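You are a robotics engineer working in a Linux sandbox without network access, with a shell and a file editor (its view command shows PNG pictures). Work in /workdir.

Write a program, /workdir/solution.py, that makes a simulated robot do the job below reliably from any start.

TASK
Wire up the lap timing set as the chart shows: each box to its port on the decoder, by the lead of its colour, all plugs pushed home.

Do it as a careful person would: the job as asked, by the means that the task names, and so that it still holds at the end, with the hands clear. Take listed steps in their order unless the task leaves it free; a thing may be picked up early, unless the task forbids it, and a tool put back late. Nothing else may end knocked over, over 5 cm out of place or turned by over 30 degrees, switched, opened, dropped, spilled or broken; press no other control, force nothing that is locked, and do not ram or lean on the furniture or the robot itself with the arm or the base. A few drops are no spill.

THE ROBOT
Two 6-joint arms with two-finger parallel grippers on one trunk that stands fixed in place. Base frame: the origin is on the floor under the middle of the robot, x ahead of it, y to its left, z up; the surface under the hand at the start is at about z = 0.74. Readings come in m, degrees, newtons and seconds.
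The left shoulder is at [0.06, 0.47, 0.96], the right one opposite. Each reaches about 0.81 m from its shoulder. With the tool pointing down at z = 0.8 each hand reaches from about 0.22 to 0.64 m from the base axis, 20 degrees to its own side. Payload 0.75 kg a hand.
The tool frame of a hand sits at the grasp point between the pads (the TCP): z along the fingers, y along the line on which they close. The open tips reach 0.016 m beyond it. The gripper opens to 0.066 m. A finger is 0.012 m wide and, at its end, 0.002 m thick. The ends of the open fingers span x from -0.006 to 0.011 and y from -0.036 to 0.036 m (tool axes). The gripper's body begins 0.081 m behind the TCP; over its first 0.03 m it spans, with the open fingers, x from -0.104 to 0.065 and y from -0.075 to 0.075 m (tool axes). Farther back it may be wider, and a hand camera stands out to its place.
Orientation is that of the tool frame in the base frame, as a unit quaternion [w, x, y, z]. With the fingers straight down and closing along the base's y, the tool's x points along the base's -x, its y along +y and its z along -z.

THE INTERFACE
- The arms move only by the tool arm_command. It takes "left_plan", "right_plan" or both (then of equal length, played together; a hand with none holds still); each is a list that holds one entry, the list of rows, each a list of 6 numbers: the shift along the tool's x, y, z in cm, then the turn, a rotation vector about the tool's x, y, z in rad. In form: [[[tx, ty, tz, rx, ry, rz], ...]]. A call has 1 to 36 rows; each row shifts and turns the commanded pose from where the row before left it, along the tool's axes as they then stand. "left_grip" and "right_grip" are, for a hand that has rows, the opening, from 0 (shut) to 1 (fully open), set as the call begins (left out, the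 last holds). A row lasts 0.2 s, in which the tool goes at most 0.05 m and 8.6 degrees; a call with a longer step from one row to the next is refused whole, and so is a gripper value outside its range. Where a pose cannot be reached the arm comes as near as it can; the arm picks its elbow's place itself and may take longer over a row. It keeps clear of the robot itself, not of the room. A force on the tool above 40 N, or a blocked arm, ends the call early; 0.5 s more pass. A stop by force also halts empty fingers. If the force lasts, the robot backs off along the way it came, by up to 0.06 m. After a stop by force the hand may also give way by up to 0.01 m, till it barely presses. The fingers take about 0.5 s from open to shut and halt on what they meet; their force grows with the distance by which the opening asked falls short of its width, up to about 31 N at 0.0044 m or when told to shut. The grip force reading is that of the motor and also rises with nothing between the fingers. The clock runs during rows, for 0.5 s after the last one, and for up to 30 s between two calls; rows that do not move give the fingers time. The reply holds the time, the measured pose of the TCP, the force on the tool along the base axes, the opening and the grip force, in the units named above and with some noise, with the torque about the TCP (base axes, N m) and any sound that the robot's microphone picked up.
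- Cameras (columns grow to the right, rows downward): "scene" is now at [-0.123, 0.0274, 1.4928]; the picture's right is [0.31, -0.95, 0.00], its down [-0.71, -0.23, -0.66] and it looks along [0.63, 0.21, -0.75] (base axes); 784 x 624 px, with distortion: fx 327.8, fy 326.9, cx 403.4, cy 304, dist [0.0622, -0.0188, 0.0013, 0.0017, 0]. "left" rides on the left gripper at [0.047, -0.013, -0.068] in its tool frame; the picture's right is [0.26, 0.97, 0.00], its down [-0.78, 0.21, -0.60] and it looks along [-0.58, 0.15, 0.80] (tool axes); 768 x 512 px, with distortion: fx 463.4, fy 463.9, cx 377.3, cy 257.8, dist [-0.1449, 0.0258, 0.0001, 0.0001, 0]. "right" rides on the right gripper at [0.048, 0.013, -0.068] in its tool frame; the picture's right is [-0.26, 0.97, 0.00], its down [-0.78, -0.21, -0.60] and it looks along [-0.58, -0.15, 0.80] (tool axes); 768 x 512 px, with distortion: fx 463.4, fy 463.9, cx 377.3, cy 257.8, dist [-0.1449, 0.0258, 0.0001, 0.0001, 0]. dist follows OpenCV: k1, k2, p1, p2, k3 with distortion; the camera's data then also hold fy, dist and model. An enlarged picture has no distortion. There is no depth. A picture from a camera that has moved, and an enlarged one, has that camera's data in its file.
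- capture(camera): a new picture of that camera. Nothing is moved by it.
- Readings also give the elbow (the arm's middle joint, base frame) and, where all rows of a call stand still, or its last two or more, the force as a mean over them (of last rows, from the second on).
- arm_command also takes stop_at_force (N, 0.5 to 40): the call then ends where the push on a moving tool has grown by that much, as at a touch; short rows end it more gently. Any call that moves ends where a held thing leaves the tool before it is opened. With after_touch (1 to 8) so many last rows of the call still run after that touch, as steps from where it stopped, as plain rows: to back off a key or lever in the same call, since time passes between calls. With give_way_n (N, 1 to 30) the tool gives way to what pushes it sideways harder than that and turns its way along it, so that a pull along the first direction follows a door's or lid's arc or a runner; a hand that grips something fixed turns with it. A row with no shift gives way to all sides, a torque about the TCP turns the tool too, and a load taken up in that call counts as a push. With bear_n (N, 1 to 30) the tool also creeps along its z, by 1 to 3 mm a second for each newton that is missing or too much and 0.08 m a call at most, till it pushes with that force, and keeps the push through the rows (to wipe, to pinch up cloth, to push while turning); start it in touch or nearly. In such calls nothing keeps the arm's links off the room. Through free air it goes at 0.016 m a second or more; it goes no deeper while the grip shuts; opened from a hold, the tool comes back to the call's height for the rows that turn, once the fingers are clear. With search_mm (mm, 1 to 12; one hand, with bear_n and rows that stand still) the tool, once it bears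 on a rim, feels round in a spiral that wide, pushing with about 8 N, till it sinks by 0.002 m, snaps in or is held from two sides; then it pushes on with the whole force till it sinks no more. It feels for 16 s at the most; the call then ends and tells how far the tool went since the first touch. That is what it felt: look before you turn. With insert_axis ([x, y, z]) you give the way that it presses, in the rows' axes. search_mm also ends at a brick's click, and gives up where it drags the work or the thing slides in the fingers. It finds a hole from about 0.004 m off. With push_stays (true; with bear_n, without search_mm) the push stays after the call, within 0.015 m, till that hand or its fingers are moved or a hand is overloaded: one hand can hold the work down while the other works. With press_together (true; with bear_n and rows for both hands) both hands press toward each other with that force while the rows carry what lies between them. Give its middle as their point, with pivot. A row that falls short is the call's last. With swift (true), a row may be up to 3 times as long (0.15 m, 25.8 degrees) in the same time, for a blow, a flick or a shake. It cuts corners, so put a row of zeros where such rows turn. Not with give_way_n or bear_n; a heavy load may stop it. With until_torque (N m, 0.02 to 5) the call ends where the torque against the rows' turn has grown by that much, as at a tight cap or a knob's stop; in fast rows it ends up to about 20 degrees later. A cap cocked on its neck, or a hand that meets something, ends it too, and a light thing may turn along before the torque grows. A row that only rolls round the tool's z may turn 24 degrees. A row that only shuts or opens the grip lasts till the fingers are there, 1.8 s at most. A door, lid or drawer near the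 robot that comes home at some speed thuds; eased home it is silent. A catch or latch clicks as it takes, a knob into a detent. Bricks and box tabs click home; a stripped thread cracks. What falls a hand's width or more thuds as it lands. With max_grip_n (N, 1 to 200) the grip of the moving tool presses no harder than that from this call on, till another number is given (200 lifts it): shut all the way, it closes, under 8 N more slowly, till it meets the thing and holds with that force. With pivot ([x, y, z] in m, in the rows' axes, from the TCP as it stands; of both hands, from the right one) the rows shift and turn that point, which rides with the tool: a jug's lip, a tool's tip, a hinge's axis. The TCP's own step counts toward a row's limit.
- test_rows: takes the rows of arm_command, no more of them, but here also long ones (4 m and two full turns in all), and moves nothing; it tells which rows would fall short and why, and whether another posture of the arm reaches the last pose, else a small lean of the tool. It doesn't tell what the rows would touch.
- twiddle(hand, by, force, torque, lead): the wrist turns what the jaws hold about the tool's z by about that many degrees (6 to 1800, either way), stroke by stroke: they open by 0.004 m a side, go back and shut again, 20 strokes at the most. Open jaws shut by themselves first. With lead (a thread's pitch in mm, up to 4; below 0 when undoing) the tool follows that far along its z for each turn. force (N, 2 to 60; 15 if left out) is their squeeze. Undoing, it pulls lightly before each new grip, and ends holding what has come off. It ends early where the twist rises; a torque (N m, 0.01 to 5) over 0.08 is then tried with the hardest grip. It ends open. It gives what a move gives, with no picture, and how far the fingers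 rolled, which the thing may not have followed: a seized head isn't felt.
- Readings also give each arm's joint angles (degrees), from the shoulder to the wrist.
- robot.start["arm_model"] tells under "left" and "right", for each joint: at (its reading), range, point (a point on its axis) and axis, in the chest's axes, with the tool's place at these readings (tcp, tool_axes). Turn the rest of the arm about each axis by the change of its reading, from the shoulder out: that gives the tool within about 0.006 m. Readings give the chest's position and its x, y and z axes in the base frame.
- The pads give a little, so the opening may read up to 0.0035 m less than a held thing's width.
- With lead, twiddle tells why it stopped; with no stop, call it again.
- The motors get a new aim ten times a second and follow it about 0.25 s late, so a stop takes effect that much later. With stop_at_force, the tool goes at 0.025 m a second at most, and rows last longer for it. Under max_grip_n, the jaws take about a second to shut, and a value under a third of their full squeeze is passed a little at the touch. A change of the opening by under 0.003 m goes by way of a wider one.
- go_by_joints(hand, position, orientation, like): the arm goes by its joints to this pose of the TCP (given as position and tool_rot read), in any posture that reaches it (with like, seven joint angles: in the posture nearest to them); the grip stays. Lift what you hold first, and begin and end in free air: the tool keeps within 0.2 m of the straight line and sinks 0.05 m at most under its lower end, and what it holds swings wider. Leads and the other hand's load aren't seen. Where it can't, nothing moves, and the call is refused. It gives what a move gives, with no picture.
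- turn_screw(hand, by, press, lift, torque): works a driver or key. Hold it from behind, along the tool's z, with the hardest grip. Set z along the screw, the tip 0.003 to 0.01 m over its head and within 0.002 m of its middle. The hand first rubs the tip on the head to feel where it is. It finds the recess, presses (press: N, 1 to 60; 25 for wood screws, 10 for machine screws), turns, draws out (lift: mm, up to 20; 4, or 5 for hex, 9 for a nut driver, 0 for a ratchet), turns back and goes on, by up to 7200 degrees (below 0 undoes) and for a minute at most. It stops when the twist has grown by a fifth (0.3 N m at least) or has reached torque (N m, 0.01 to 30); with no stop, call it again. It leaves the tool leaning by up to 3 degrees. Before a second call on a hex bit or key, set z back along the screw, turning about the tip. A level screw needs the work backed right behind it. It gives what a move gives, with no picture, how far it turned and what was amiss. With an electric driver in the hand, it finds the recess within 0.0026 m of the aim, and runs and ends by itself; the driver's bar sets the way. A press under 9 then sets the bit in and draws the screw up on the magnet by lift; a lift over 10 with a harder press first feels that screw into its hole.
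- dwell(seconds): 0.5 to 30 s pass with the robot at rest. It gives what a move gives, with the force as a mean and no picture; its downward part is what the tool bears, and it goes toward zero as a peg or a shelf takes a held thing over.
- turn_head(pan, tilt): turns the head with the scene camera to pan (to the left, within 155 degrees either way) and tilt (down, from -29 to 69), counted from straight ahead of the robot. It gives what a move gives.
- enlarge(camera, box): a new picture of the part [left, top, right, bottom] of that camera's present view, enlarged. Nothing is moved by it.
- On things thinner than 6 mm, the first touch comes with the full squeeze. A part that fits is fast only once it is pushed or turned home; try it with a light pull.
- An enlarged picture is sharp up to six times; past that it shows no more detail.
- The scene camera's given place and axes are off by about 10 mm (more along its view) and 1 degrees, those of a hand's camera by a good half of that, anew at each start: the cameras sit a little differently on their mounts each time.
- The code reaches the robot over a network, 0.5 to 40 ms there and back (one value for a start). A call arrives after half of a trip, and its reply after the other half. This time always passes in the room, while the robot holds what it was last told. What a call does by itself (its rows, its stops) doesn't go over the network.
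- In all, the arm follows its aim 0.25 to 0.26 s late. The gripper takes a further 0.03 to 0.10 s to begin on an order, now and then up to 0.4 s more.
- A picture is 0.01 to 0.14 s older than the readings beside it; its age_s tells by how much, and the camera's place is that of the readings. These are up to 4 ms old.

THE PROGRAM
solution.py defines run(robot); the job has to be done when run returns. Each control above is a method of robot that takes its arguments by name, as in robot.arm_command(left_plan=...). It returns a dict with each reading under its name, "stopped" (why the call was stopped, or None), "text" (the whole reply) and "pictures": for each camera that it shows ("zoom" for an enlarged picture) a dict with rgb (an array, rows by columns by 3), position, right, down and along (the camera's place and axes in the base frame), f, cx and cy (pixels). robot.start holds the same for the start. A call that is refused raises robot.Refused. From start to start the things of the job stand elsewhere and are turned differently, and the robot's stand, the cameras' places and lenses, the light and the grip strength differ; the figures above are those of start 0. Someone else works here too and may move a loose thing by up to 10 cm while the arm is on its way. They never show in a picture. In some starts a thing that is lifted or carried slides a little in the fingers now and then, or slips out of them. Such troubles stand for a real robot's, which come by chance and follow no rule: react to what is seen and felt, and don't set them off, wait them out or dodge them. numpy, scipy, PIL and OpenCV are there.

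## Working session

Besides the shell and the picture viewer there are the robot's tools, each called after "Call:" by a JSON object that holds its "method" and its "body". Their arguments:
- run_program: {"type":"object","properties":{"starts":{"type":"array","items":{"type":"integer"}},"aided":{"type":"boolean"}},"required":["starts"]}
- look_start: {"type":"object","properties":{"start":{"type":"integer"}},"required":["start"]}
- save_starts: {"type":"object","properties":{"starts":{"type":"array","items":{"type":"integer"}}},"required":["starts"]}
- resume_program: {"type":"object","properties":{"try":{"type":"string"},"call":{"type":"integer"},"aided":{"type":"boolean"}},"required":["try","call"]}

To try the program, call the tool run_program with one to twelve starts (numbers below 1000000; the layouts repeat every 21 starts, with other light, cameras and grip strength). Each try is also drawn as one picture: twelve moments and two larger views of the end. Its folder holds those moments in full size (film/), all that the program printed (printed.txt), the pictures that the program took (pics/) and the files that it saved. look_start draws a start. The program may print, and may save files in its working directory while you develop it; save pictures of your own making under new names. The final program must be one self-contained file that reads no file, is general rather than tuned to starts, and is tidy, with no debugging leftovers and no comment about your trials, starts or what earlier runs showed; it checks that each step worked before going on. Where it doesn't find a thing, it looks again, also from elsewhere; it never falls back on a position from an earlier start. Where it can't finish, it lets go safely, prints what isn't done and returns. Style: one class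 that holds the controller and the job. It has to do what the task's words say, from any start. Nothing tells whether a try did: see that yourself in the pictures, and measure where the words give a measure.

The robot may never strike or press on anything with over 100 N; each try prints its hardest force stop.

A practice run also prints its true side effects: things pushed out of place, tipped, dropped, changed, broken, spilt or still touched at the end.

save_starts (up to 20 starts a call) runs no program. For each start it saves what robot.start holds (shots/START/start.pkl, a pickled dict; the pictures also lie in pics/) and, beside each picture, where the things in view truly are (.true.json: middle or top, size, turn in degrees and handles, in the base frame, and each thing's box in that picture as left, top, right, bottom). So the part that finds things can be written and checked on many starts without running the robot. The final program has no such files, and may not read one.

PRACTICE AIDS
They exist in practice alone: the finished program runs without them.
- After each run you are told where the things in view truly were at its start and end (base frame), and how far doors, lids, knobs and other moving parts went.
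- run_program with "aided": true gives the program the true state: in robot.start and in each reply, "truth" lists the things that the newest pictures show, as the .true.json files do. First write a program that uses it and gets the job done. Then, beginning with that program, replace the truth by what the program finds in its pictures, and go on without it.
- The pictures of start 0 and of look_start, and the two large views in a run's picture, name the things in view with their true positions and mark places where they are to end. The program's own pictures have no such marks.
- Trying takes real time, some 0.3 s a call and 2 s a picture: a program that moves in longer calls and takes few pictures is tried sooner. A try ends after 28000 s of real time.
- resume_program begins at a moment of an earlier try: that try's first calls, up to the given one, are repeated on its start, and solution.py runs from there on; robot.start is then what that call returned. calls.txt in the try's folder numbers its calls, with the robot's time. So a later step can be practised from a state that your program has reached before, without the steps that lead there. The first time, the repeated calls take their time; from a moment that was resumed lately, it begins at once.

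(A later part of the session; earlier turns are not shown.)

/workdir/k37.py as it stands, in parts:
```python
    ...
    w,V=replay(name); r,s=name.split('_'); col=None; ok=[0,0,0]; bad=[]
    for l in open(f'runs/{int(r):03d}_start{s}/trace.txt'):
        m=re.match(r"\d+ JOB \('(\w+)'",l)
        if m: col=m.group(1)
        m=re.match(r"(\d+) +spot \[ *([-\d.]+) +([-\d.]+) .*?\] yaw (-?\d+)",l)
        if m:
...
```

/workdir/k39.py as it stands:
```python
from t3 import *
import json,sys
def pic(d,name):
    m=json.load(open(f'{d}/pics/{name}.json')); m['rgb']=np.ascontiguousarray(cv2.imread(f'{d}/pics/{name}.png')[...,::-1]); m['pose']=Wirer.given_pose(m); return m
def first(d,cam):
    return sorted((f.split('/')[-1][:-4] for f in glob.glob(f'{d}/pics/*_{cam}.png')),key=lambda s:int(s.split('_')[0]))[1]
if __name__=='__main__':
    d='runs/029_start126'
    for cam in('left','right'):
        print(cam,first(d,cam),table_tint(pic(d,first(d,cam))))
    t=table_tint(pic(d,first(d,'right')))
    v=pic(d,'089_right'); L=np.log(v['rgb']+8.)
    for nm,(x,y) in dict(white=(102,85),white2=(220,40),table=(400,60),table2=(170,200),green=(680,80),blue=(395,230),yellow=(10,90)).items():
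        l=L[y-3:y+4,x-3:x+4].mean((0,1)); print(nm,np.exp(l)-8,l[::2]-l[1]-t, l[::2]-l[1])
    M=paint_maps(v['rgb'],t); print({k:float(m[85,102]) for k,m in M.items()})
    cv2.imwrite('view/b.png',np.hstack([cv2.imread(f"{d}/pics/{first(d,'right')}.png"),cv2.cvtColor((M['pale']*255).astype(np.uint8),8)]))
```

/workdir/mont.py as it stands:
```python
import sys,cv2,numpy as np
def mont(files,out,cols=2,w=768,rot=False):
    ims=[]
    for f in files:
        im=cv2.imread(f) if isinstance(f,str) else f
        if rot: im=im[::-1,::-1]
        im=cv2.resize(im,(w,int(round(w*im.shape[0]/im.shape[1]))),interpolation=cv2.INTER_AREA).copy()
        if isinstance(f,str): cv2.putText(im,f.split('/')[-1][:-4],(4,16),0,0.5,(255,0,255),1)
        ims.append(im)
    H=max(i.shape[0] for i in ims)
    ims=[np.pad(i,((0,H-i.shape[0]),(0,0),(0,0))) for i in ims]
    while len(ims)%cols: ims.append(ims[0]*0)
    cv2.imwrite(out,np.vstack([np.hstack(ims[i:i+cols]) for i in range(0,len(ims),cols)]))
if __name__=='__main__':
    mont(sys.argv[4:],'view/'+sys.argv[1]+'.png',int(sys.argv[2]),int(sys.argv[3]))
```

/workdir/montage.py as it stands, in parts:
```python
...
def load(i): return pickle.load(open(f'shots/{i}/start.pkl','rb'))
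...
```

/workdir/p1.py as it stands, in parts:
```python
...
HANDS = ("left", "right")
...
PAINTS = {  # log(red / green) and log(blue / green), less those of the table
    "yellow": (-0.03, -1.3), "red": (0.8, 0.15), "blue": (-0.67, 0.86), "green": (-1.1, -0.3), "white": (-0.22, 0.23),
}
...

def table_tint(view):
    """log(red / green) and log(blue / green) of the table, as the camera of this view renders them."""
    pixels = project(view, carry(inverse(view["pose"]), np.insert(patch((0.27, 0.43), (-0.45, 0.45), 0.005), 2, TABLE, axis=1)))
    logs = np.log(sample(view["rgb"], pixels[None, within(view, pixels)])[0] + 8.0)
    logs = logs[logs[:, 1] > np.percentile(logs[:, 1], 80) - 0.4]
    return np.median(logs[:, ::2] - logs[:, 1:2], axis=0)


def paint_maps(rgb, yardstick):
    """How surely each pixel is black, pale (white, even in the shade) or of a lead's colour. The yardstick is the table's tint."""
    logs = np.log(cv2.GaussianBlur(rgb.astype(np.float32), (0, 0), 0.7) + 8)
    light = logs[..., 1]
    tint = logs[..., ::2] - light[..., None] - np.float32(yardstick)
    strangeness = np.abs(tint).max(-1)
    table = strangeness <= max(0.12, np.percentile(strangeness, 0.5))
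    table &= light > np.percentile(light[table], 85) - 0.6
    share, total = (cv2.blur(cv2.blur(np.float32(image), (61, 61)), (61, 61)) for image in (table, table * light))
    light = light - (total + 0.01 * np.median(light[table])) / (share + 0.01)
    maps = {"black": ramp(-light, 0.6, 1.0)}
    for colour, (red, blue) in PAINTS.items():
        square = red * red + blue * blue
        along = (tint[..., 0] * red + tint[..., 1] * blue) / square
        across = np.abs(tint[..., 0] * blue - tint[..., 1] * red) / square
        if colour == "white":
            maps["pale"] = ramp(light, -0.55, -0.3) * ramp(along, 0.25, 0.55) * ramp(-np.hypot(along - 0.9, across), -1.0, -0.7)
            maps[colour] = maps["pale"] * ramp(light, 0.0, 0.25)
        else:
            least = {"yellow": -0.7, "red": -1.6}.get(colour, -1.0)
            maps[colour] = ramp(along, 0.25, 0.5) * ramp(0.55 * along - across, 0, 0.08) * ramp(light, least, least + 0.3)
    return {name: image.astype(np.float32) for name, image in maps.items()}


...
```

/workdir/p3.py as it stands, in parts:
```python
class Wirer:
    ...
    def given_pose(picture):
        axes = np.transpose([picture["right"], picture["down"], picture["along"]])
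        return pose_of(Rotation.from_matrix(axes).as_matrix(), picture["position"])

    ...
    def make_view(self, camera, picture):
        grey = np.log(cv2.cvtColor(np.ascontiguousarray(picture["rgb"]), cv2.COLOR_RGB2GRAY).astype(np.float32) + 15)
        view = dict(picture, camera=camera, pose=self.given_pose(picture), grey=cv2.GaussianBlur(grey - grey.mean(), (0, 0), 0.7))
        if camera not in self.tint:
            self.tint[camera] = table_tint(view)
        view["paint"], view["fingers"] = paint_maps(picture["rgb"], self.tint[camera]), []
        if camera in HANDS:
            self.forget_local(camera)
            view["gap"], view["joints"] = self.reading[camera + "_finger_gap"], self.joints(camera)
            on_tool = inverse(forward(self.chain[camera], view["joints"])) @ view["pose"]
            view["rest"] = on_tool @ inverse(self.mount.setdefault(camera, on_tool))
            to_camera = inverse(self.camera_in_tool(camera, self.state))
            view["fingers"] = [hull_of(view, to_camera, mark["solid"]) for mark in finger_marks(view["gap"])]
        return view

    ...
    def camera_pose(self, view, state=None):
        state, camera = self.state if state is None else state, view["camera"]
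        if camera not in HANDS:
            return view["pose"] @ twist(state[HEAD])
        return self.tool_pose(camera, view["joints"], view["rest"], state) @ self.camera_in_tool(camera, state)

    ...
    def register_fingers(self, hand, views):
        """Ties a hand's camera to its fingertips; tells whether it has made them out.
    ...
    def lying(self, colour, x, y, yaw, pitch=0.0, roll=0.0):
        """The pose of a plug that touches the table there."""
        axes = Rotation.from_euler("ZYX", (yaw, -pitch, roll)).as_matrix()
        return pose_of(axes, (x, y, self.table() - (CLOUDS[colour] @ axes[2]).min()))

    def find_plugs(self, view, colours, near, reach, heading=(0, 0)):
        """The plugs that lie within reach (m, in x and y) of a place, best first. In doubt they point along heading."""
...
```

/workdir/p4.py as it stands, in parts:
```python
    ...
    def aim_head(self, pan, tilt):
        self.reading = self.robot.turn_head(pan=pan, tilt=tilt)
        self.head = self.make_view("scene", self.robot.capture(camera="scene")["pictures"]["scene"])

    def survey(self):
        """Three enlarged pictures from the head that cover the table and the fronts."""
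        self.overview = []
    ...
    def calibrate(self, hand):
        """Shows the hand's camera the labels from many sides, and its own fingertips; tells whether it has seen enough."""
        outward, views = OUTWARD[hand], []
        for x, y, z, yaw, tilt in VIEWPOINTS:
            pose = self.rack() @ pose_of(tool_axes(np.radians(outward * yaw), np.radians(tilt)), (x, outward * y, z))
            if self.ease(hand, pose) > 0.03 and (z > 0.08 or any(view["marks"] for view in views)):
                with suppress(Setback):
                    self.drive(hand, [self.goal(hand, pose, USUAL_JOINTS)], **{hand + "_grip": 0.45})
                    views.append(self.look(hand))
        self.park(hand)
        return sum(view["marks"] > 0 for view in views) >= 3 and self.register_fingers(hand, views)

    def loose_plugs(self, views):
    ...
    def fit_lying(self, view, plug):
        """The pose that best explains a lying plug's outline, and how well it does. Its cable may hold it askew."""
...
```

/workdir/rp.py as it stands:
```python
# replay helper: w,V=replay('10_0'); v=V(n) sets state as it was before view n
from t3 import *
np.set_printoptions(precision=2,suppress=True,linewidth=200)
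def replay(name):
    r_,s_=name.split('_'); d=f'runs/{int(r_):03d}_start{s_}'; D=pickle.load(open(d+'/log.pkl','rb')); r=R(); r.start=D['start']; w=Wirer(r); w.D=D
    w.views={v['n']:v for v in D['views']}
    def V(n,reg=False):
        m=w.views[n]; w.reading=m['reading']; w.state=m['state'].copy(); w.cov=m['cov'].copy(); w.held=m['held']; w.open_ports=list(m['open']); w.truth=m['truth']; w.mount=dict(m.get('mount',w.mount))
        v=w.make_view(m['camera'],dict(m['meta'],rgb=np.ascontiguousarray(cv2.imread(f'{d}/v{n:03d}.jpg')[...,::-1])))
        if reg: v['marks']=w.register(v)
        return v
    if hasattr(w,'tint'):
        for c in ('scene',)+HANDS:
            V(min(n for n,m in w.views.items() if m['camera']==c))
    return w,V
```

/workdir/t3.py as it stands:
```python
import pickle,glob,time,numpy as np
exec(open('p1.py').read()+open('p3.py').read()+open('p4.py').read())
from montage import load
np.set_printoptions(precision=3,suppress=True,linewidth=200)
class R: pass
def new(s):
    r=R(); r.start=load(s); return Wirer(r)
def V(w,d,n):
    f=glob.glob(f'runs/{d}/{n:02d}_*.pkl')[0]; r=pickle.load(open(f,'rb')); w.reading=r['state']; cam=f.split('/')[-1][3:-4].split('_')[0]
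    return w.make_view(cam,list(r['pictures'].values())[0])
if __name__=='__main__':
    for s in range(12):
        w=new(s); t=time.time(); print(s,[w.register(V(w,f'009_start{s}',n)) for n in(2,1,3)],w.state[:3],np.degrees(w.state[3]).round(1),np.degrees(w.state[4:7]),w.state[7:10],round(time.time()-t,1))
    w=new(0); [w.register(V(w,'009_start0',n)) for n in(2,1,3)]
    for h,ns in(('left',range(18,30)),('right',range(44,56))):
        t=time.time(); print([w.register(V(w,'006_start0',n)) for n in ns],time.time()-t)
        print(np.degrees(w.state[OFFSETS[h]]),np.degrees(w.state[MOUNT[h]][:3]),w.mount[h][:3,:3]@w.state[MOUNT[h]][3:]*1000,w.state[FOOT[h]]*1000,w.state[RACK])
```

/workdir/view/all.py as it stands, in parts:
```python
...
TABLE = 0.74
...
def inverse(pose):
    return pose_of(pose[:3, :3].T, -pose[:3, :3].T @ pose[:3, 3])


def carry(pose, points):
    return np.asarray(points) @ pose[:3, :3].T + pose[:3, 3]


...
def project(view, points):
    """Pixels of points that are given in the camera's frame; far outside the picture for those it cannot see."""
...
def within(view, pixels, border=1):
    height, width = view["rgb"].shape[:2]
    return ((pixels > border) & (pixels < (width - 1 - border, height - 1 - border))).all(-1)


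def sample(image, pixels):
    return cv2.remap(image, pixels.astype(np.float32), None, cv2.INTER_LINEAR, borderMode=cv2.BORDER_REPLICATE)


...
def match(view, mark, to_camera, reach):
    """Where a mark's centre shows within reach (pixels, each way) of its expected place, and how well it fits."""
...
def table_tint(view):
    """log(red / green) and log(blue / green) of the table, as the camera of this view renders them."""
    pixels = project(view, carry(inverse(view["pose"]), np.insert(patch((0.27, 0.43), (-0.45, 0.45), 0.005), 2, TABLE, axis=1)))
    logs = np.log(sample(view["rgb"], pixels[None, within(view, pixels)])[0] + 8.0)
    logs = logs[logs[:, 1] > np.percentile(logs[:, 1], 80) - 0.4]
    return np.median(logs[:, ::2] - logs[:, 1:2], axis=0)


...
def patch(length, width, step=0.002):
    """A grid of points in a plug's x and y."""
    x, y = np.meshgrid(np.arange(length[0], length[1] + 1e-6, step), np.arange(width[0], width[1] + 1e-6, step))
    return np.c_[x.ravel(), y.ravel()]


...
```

View /workdir/view/a.png

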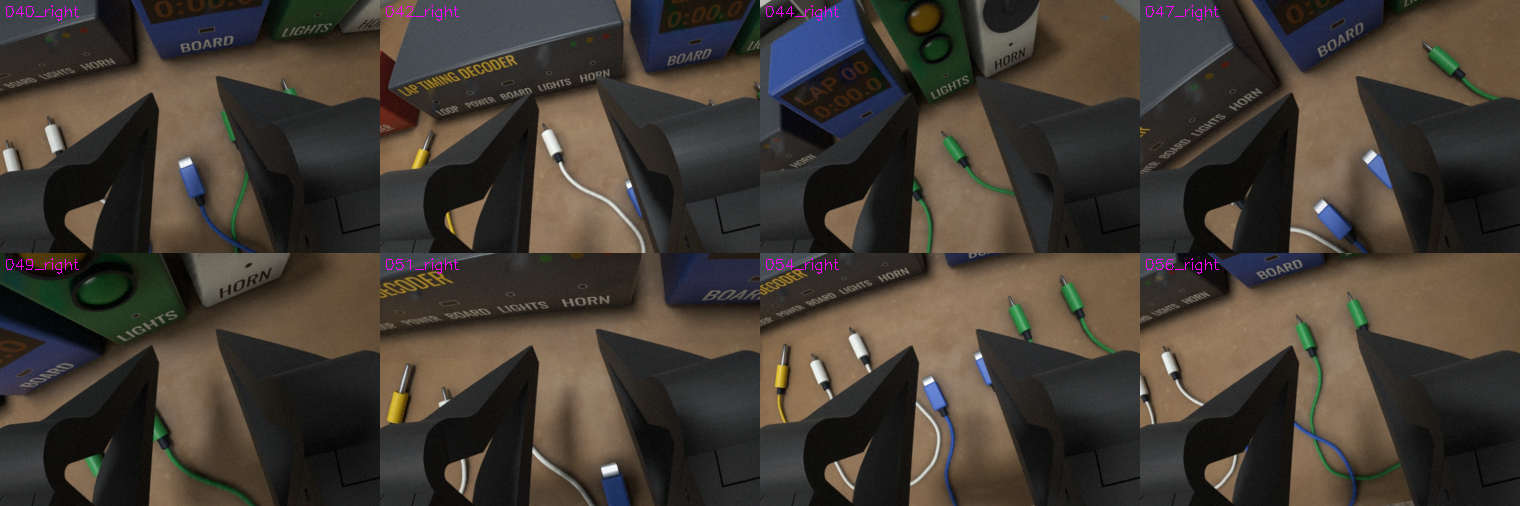

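```bash
cd /workdir && cat > k40.py <<'E'
from k39 import *
import os
def new_tint(views):
    points, colours = np.insert(patch((0.27, 0.43), (-0.45, 0.45), 0.005), 2, TABLE, axis=1), []
    for view in views:
        pixels = project(view, carry(inverse(view["pose"]), points))
        colours.append(sample(view["rgb"], pixels[None])[0][within(view, pixels) & (np.abs(pixels[:, 0] - view["cx"]) < 45)])
    logs = np.log(np.vstack(colours) + 8.0)
    return np.median(logs[:, ::2] - logs[:, 1:2], axis=0),len(logs)
for d in sorted(glob.glob('runs/02[4-9]_start*')):
    if not os.path.isdir(d+'/pics'): continue
    names=sorted((f.split('/')[-1][:-4] for f in glob.glob(f'{d}/pics/*.png')),key=lambda s:int(s.split('_')[0]))[3:]
    z=[i for i,n in enumerate(names) if 'zoom' in n]
    if len(z)<4: z=z+[len(names)]
    names=names[:z[3]]; out=[]
    for cam in('scene','left','right'):
        vs=[pic(d,n) for n in names if n.endswith(cam)]
        if not vs: continue
        t,n=new_tint(vs); out.append('%s %s n%d d%s'%(cam[0],np.round(t*100).astype(int),n,np.round((t-table_tint(vs[0]))*100).astype(int)))
    print(d[5:],*out,sep=' | ')
E
python3 k40.py | sed 's/  */ /g'
```

```text
024_start21 | s [ 17 -20] n1409 d[-2 4] | l [ 20 -23] n854 d[-1 2] | r [ 16 -20] n697 d[0 1]
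024_start22 | s [ 21 -25] n1730 d[-1 2] | l [ 24 -27] n890 d[-1 1] | r [ 19 -25] n944 d[-1 2]
024_start23 | s [ 22 -31] n1328 d[-1 3] | l [ 16 -28] n852 d[-1 1] | r [ 17 -26] n676 d[-1 2]
025_start13 | s [ 24 -27] n1510 d[-1 2] | l [ 22 -29] n2976 d[ 0 -1] | r [ 22 -26] n1536 d[-1 2]
025_start14 | s [ 20 -22] n1477 d[-2 4] | l [ 22 -24] n874 d[-1 0] | r [ 22 -24] n694 d[-1 1]
025_start15 | s [ 22 -30] n1399 d[-1 1] | l [ 22 -27] n1466 d[-1 2] | r [ 25 -30] n1513 d[-1 1]
025_start16 | s [ 20 -21] n1356 d[-2 4] | l [ 12 -17] n1296 d[-2 2] | r [ 18 -17] n1248 d[-1 3]
025_start17 | s [ 23 -29] n1631 d[-1 2] | l [ 20 -27] n2539 d[-2 3] | r [ 21 -28] n1259 d[-1 1]
025_start18 | s [ 18 -30] n1424 d[-1 1] | l [ 17 -28] n656 d[-1 -1] | r [ 21 -30] n845 d[-1 0]
025_start19 | s [ 23 -27] n1429 d[-1 2] | l [ 22 -26] n1328 d[-1 1] | r [ 24 -30] n2570 d[0 0]
025_start20 | s [ 25 -30] n1435 d[-1 3] | l [ 20 -24] n1194 d[-1 1] | r [ 23 -28] n1285 d[-1 1]
025_start24 | s [ 19 -23] n1496 d[-2 4] | l [ 21 -25] n1505 d[-2 3] | r [ 15 -23] n1568 d[-2 4]
025_start27 | s [ 22 -21] n1453 d[-2 4] | l [ 21 -23] n1666 d[-1 0] | r [ 21 -20] n1433 d[-1 1]
026_start13 | s [ 24 -27] n1510 d[-1 2] | l [ 22 -29] n2179 d[ 0 -1] | r [ 22 -27] n1540 d[-1 2]
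026_start17 | s [ 23 -29] n1631 d[-1 2] | l [ 20 -27] n1898 d[-2 3] | r [ 21 -28] n1936 d[-1 1]
026_start19 | s [ 24 -28] n1429 d[-1 2] | l [ 22 -26] n1993 d[-1 1] | r [ 24 -30] n1280 d[-1 0]
026_start27 | s [ 22 -21] n1453 d[-2 4] | l [ 22 -23] n2855 d[0 0] | r [ 21 -20] n1040 d[-1 1]
027_start100 | s [ 20 -30] n1445 d[-1 3] | l [ 11 -24] n2024 d[-1 0] | r [ 17 -26] n1941 d[-1 1]
027_start101 | s [ 25 -33] n1721 d[-1 2] | l [ 23 -27] n1913 d[-2 2] | r [ 19 -29] n2006 d[-1 1]
027_start102 | s [ 23 -28] n1422 d[-1 2] | l [ 13 -24] n1362 d[0 0] | r [ 22 -27] n1488 d[0 0]
027_start103 | s [ 28 -28] n1448 d[-1 2] | l [ 26 -28] n1939 d[0 0] | r [ 16 -22] n1911 d[-1 1]
027_start104 | s [ 22 -24] n1386 d[-2 3] | l [ 17 -19] n1933 d[-2 3] | r [ 15 -19] n1983 d[-1 3]
027_start105 | s [ 27 -31] n1380 d[-1 2] | l [ 20 -28] n1433 d[ 0 -1] | r [ 20 -27] n1339 d[-1 1]
027_start106 | s [ 22 -29] n1656 d[-1 2] | l [ 21 -26] n1540 d[-1 2] | r [ 19 -26] n1583 d[-2 3]
027_start107 | s [ 18 -24] n1361 d[-1 2] | l [ 19 -34] n1497 d[-1 1] | r [ 23 -28] n1414 d[-1 1]
027_start108 | s [ 23 -21] n1550 d[-2 4] | l [ 21 -20] n2165 d[-2 3] | r [ 18 -19] n2223 d[-2 4]
027_start109 | s [ 22 -30] n1295 d[-1 3] | l [ 28 -35] n1490 d[-1 0] | r [ -1 -18] n1366 d[-1 1]
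027_start110 | s [ 27 -28] n1478 d[-1 2] | l [ 28 -27] n1339 d[-1 1] | r [ 23 -25] n3047 d[0 1]
027_start111 | s [ 17 -21] n1470 d[-2 4] | l [ 21 -25] n1544 d[-1 1] | r [ 15 -23] n1404 d[-1 1]
028_start109 | s [ 22 -31] n1294 d[-1 2] | l [ 28 -35] n1500 d[0 0] | r [ -1 -18] n1344 d[-1 0]
028_start110 | s [ 27 -28] n1477 d[-1 2] | l [ 28 -27] n1319 d[-1 1] | r [ 23 -25] n1506 d[0 1]
028_start112 | s [ 22 -28] n1709 d[-1 2] | l [ 19 -24] n1519 d[0 0] | r [ 24 -27] n1579 d[-2 2]
028_start113 | s [ 19 -26] n1724 d[-1 3] | l [ 17 -24] n1905 d[-1 3] | r [ 16 -21] n1983 d[-1 3]
028_start114 | s [ 17 -22] n1412 d[-2 2] | l [ 21 -22] n1974 d[-2 4] | r [ 15 -18] n1942 d[-2 3]
028_start115 | s [ 18 -24] n1325 d[-2 3] | l [ 22 -25] n1554 d[-3 4] | r [ 15 -21] n1551 d[-1 2]
028_start116 | s [ 25 -32] n1652 d[-1 2] | l [ 23 -30] n1453 d[-1 0] | r [ 21 -29] n1533 d[0 0]
028_start117 | s [ 23 -28] n1306 d[-1 3] | l [ 27 -29] n1472 d[ 16 -21] | r [ 21 -23] n1352 d[-1 1]
028_start118 | s [ 25 -28] n1561 d[-1 3] | l [ 21 -28] n2098 d[-1 2] | r [ 19 -26] n2166 d[-1 1]
028_start119 | s [ 17 -23] n1679 d[-2 4] | l [ 18 -25] n1493 d[-1 3] | r [ 17 -24] n1408 d[ 1 -1]
028_start120 | s [ 23 -25] n1646 d[-1 2] | l [ 16 -19] n2172 d[-1 3] | r [ 19 -18] n2118 d[-2 1]
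028_start121 | s [ 20 -25] n1593 d[-2 3] | l [ 11 -16] n2022 d[-1 1] | r [ 20 -23] n1931 d[-2 2]
029_start122 | s [ 19 -26] n1671 d[-1 2] | l [ 21 -25] n1932 d[-2 2] | r [ 18 -26] n1988 d[-1 1]
029_start123 | s [ 23 -28] n1358 d[-1 2] | l [ 19 -24] n1345 d[ 0 -1] | r [ 18 -22] n1487 d[-1 0]
029_start124 | s [ 20 -24] n1419 d[-1 2] | l [ 20 -25] n1914 d[-1 2] | r [ 21 -21] n1866 d[ 1 -3]
029_start125 | s [ 19 -23] n1459 d[-1 3] | l [ 18 -21] n1894 d[-1 2] | r [ 18 -21] n1962 d[-1 2]
029_start126 | s [ 23 -25] n1629 d[-1 3] | l [ 20 -25] n1532 d[-1 1] | r [ 17 -21] n1352 d[ 15 -16]
029_start127 | s [ 30 -29] n1695 d[-1 2] | l [ 26 -28] n1552 d[-1 0] | r [ 22 -26] n1611 d[-1 2]
029_start128 | s [ 17 -23] n1406 d[-1 3] | l [ 18 -24] n1436 d[-1 1] | r [ 17 -23] n1374 d[-1 1]
029_start129 | s [ 21 -27] n1488 d[-1 3] | l [ 24 -28] n2169 d[-1 2] | r [ 15 -25] n2236 d[-1 1]
029_start130 | s [ 22 -27] n1533 d[-1 4] | l [ 22 -27] n1492 d[-1 1] | r [ 23 -27] n1398 d[-1 1]
029_start131 | s [ 21 -26] n1336 d[-1 3] | l [ 22 -26] n1349 d[-1 2] | r [ 19 -24] n1531 d[-1 1]
029_start132 | s [ 16 -24] n1289 d[-2 4] | l [ 22 -27] n1512 d[0 0] | r [ 9 -20] n1327 d[ 2 -3]
029_start133 | s [ 28 -35] n1562 d[-1 2] | l [ 16 -26] n1327 d[-1 1] | r [ 17 -27] n1575 d[-1 1]
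```

```bash
cd /workdir && python3 - <<'E'
s=open('p1.py').read()
a=s.index('def table_tint(view):'); b=s.index('def paint_maps')
s=s[:a]+'''def table_tint(views):
    """log(red / green) and log(blue / green) of the lit table, as the camera of these views renders them.

    Only the middle columns count, which the fingers leave free."""
    points, colours = np.insert(patch((0.27, 0.43), (-0.45, 0.45), 0.005), 2, TABLE, axis=1), []
    for view in views:
        pixels = project(view, carry(inverse(view["pose"]), points))
        colours.append(sample(view["rgb"], pixels[None])[0][within(view, pixels) & (np.abs(pixels[:, 0] - view["cx"]) < 45)])
    logs = np.log(np.vstack(colours) + 8.0)
    logs = logs[logs[:, 1] >= np.percentile(logs[:, 1], 35)]
    return np.median(logs[:, ::2] - logs[:, 1:2], axis=0)


'''+s[b:]
open('p1.py','w').write(s)
s=open('p3.py').read()
s=s.replace('''        view = dict(picture, camera=camera, pose=self.given_pose(picture), grey=cv2.GaussianBlur(grey - grey.mean(), (0, 0), 0.7))
        if camera not in self.tint:
            self.tint[camera] = table_tint(view)
        view["paint"], view["fingers"] = paint_maps(picture["rgb"], self.tint[camera]), []
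''','''        view = dict(picture, camera=camera, pose=self.given_pose(picture), grey=cv2.GaussianBlur(grey - grey.mean(), (0, 0), 0.7))
        if camera in self.tint:
            view["paint"] = paint_maps(picture["rgb"], self.tint[camera])
''')
open('p3.py','w').write(s)
s=open('p4.py').read()
s=s.replace('''["pictures"]["scene"])

    def survey''','''["pictures"]["scene"])
        self.tint["scene"] = table_tint([self.head])

    def survey''')
s=s.replace('''        return sum(view["marks"] > 0 for view in views) >= 3 and self.register_fingers(hand, views)
''','''        if sum(view["marks"] > 0 for view in views) < 3:
            return False
        self.tint[hand] = table_tint(views)
        return self.register_fingers(hand, views)
''')
open('p4.py','w').write(s)
s=open('rp.py').read()
a=s.index("    if hasattr(w,'tint')")
s=s[:a]+'''    z=sorted(n for n,m in w.views.items() if m['camera']=='scene'); end=min([n for n in z if n>z[0]+3]+[1e9])
    for c in ('scene',)+HANDS:
        w.tint[c]=table_tint([V(n) for n,m in sorted(w.views.items()) if m['camera']==c and n<end][:1 if c=='scene' else 99])
    return w,V
'''
open('rp.py','w').write(s)
E
grep -n '"fingers"' p1.py p3.py p4.py
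cat > k40.py <<'E'
from k39 import *
import os
def old(view):
    pixels = project(view, carry(inverse(view["pose"]), np.insert(patch((0.27, 0.43), (-0.45, 0.45), 0.005), 2, TABLE, axis=1)))
    logs = np.log(sample(view["rgb"], pixels[None, within(view, pixels)])[0] + 8.0)
    logs = logs[logs[:, 1] > np.percentile(logs[:, 1], 80) - 0.4]
    return np.median(logs[:, ::2] - logs[:, 1:2], axis=0)
D={}
for d in sorted(glob.glob('runs/02[4-9]_start*')):
    names=sorted((f.split('/')[-1][:-4] for f in glob.glob(f'{d}/pics/*.png')),key=lambda s:int(s.split('_')[0]))[3:]
    z=[i for i,n in enumerate(names) if 'zoom' in n]
    if len(z)<4: z=z+[len(names)]
    names=names[:z[3]]
    for cam in('scene','left','right'):
        vs=[pic(d,n) for n in names if n.endswith(cam)]
        if vs: D.setdefault(cam,[]).append(table_tint(vs)-old(vs[0]))
for c,v in D.items(): print(c,np.percentile(v,[0,5,50,95,100],axis=0).T)
E
python3 k40.py
```

```text
p1.py:397:        traces = [contour(view, pose, body, view["fingers"])]
p1.py:402:            trace = contour(view, pose, part, view["fingers"] + [hull_of(view, pose, body)])
p3.py:52:            view["fingers"] = [hull_of(view, to_camera, mark["solid"]) for mark in finger_marks(view["gap"])]
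scene [[-0.022 -0.02  -0.011 -0.006 -0.003]
 [ 0.009  0.015  0.022  0.036  0.038]]
left [[-0.032 -0.026 -0.017 -0.004  0.158]
 [-0.206 -0.009  0.018  0.04   0.046]]
right [[-0.026 -0.021 -0.013  0.001  0.15 ]
 [-0.15  -0.013  0.013  0.036  0.041]]
```

```bash
cd /workdir && cat > k41.py <<'E'
from rp import *
import re,sys
out=[]
for d in sorted(glob.glob('runs/02[578]_start*'))[int(sys.argv[1])::2]:
    name='%d_%s'%(int(d[5:8]),d.split('start')[1]); w,V=replay(name); col=None; cnt={}
    for l in open(d+'/trace.txt'):
        m=re.match(r"\d+ JOB \('(\w+)'",l)
        if m: col=m.group(1)
        m=re.match(r"(\d+) +spot \[ *([-\d.]+) +([-\d.]+) .*?\] yaw (-?\d+)",l)
        if m:
            cnt[col]=cnt.get(col,0)+1
            if cnt[col]>6: continue
            n=int(m.group(1)); p=np.array([float(m.group(2)),float(m.group(3)),0])/1000; y=np.radians(float(m.group(4))); v=V(n,True)
            P=w.lying(col,*p[:2],y); T=inverse(w.camera_pose(v))@P
            px=project(v,carry(T,np.insert(patch((-.011,.011),(-.004,.004),.001),2,.005,axis=1)))
            L=np.log(sample(v['rgb'],px[None])[0]+8.); t=np.median(L[:,::2]-L[:,1:2],0)-w.tint[v['camera']]
            F=w.find_plugs(v,[col],p,(.02,.02),P[:2,0]); q=w.fit_lying(v,F[0])[1] if F else 0
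            out.append((name,n,col,t,sample(v['paint'][col],px[None]).mean(),F[0]['score'] if F else 0,q))
pickle.dump(out,open(f'k41_{sys.argv[1]}.pkl','wb'))
E
(python3 k41.py 0 & python3 k41.py 1 & wait); cat > k42.py <<'E'
import pickle,numpy as np
np.set_printoptions(precision=2,suppress=True,linewidth=200)
O=sum((pickle.load(open(f'k41_{i}.pkl','rb')) for i in(0,1)),[])
for c in('yellow','red','blue','green','white'):
    A=[o for o in O if o[2]==c]; pc=[0,2,10,50,90,100]
    print(c,len(A),'r',np.percentile([o[3][0] for o in A],pc),'b',np.percentile([o[3][1] for o in A],pc))
    print('    paint',np.percentile([o[4] for o in A],pc),'score',np.percentile([o[5] for o in A],pc),'q',np.percentile([o[6] for o in A],pc))
    print('    worst',[(o[0],o[1],round(float(o[5]),2),round(float(o[6]),2)) for o in sorted(A,key=lambda o:o[5])[:4]])
E
python3 k42.py
```

```text
yellow 152 r [-0.16 -0.14 -0.08 -0.03 -0.02  0.01] b [-1.22 -1.12 -1.02 -0.9  -0.74 -0.52]
    paint [0.54 0.6  0.73 0.86 0.93 1.  ] score [0.95 0.98 1.08 1.24 1.34 1.44] q [0.39 0.6  0.67 0.79 0.87 0.94]
    worst [('28_113', 182, 0.95, 0.71), ('28_115', 411, 0.95, 0.78), ('28_115', 413, 0.97, 0.71), ('28_119', 295, 0.98, 0.82)]
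red 148 r [0.56 0.64 0.68 0.75 0.81 0.83] b [0.1  0.12 0.14 0.16 0.19 0.21]
    paint [0.63 0.79 1.   1.   1.   1.  ] score [0.99 1.16 1.29 1.38 1.44 1.54] q [0.52 0.55 0.64 0.76 0.85 0.94]
    worst [('28_113', 289, 0.99, 0.56), ('28_113', 287, 0.99, 0.58), ('28_121', 487, 1.15, 0.52), ('25_16', 482, 1.16, 0.7)]
blue 196 r [-0.58 -0.5  -0.41 -0.36 -0.33 -0.32] b [0.36 0.43 0.53 0.6  0.65 0.8 ]
    paint [0.61 0.83 1.   1.   1.   1.  ] score [0.99 1.14 1.2  1.28 1.39 1.47] q [0.   0.   0.62 0.73 0.84 0.91]
    worst [('27_108', 98, 0.99, 0.61), ('28_118', 283, 1.07, 0.79), ('25_16', 87, 1.07, 0.0), ('28_115', 129, 1.13, 0.64)]
green 178 r [-1.12 -1.1  -1.07 -1.02 -0.94 -0.83] b [-0.4  -0.38 -0.37 -0.34 -0.29 -0.16]
    paint [0.67 0.97 1.   1.   1.   1.  ] score [1.06 1.27 1.33 1.39 1.46 1.49] q [0.   0.   0.55 0.74 0.84 0.88]
    worst [('28_114', 389, 1.06, 0.65), ('28_114', 391, 1.07, 0.63), ('25_24', 431, 1.12, 0.0), ('27_100', 657, 1.26, 0.7)]
white 156 r [-0.23 -0.23 -0.2  -0.19 -0.16 -0.12] b [0.16 0.17 0.18 0.21 0.25 0.3 ]
    paint [0.59 0.6  1.   1.   1.   1.  ] score [0.86 0.9  1.15 1.29 1.36 1.44] q [0.   0.   0.66 0.79 0.89 0.95]
    worst [('27_100', 181, 0.86, 0.66), ('27_100', 183, 0.87, 0.74), ('28_120', 77, 0.89, 0.71), ('28_120', 75, 0.9, 0.82)]
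```

```bash
cd /workdir && sed -i 's/"white": (-0.22, 0.23)/"white": (-0.20, 0.22)/' p1.py && for s in 129 127; do ls runs/029_start$s/pics | grep png | sort -n | sed 's/.png//; s/_zoom/z/; s/_left/L/; s/_right/R/' | tail -n +24 | tr '\n' ' '; echo; done
```

```text
056R 059R 062z 063z 064z 067R 069R 075R 085z 086z 087z 090R 092R 099R 109z 110z 111z 115R 117R 124R 135z 136z 137z 140R 142R 147R 150R 166z 167z 168z 171R 173R 179R 182R 202z 203z 204z 207R 209R 214R 216R 233z 234z 236z 238L 240L 245L 247L 267z 268z 269z 271L 273L 278L 280L 308z 309z 310z 312L 314L 320L 322L 347z 348z 349z 351L 354L 359L 365z 366z 367z 369L 372L 377L 379L 397z 398z 399z 401L 403L 408L 410L 427z 428z 429z 431R 433R 439R 441R 467z 468z 469z 471R 473R 478z 479z 480z 482R 488z 489z 490z 492L 494L 496L 498L 500L 502L 506R 508R 511R 513R 515R 517R 531z 532z 533z 535R 537R 542R 545R 562L 564L 566L 568L 570L 575R 577R 579R 581R 583R 
056R 059R 062z 063z 064z 067L 069L 075L 085z 086z 087z 090R 092R 098R 107z 108z 110z 112L 114L 120L 123L 141z 142z 143z 145L 147L 154L 156L 173z 174z 175z 178R 180R 185R 194z 195z 196z 199R 201R 206R 209R 228z 229z 230z 233R 235R 240R 242R 264z 265z 266z 268R 270R 279R 281R 291R 299R 315z 316z 317z 319R 321R 327R 329R 345z 346z 347z 349L 351L 356L 358L 386z 387z 388z 390L 392L 397L 399L 426z 427z 428z 430R 432R 437R 446z 447z 448z 450R 452R 457z 458z 459z 461R 464R 470R 472R 494z 495z 496z 498R 500R 505R 514z 515z 516z 518R 520R 526R 528R 550L 552L 554L 559R 561R 563R 565R 567R 569R 571R 
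```

```bash
cd /workdir && d=runs/029_start129/pics; e=runs/029_start127/pics; python3 mont.py a 3 560 $d/469_zoom.png $d/471_right.png $d/473_right.png $d/482_right.png $e/452_right.png runs/029_start127/film/$(ls runs/029_start127/film | tail -1); ls runs/029_start127/film
```

```text
00_0s.png
01_27s.png
02_65s.png
03_91s.png
04_120s.png
05_170s.png
06_217s.png
07_298s.png
08_369s.png
09_456s.png
10_627s.png
11_681s.png
```

View /workdir/view/a.png

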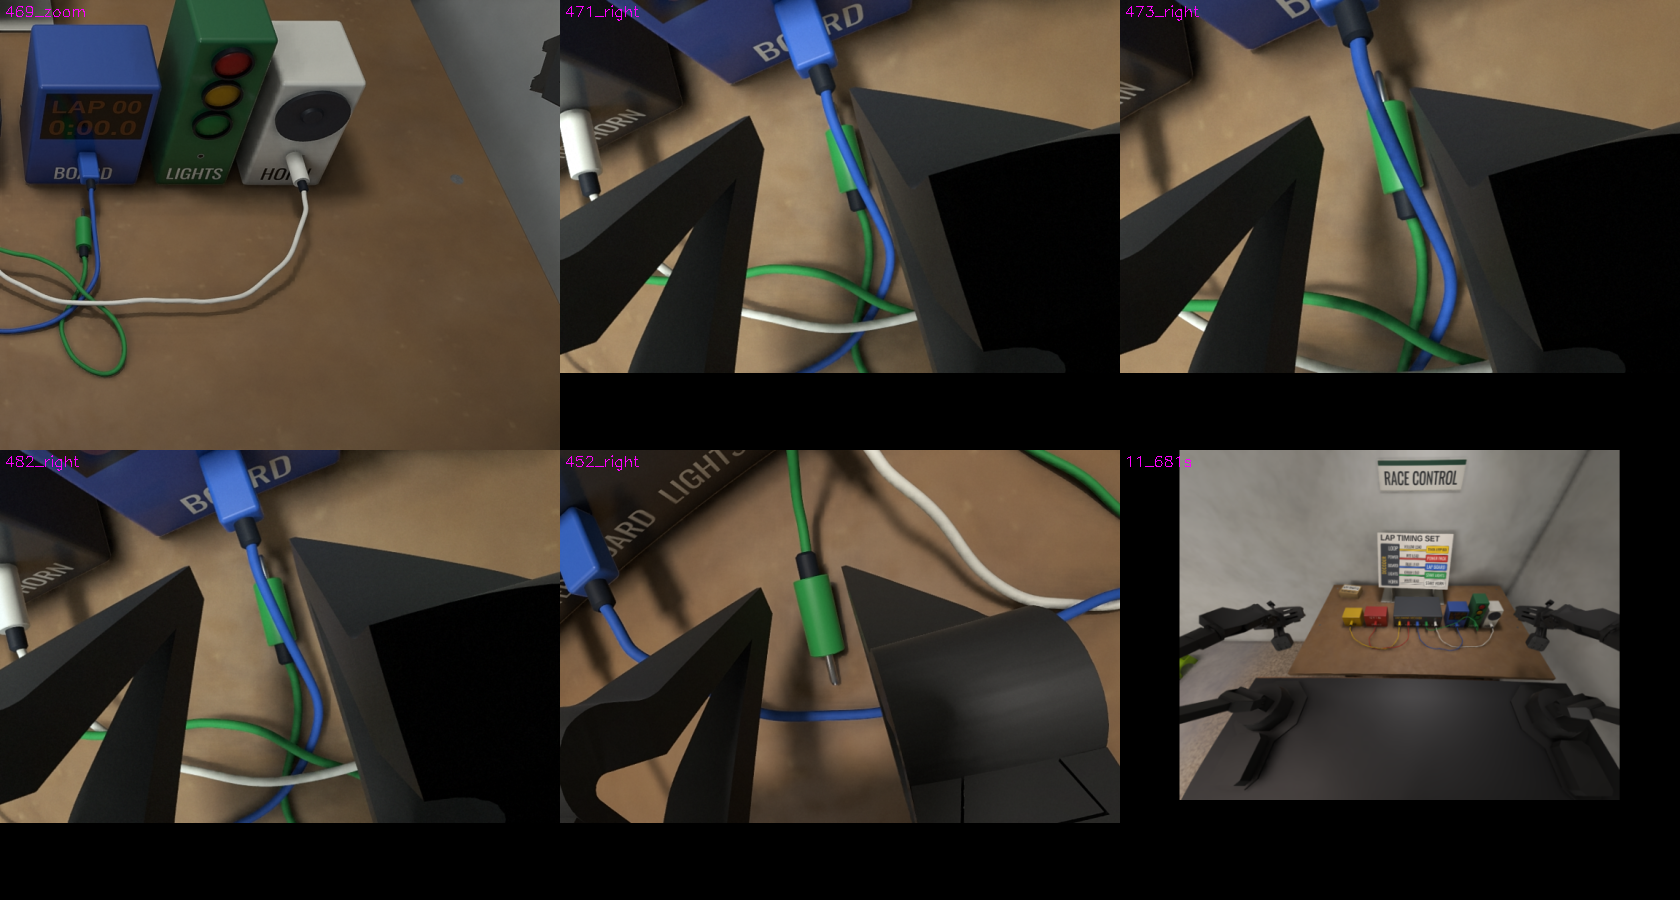

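```bash
cd /workdir && cat p1.py p3.py p4.py > solution.py && python3 -c "import solution" && mkdir -p old/r30 && cp p1.py p3.py p4.py old/r30/
```

```text
(no output)
```

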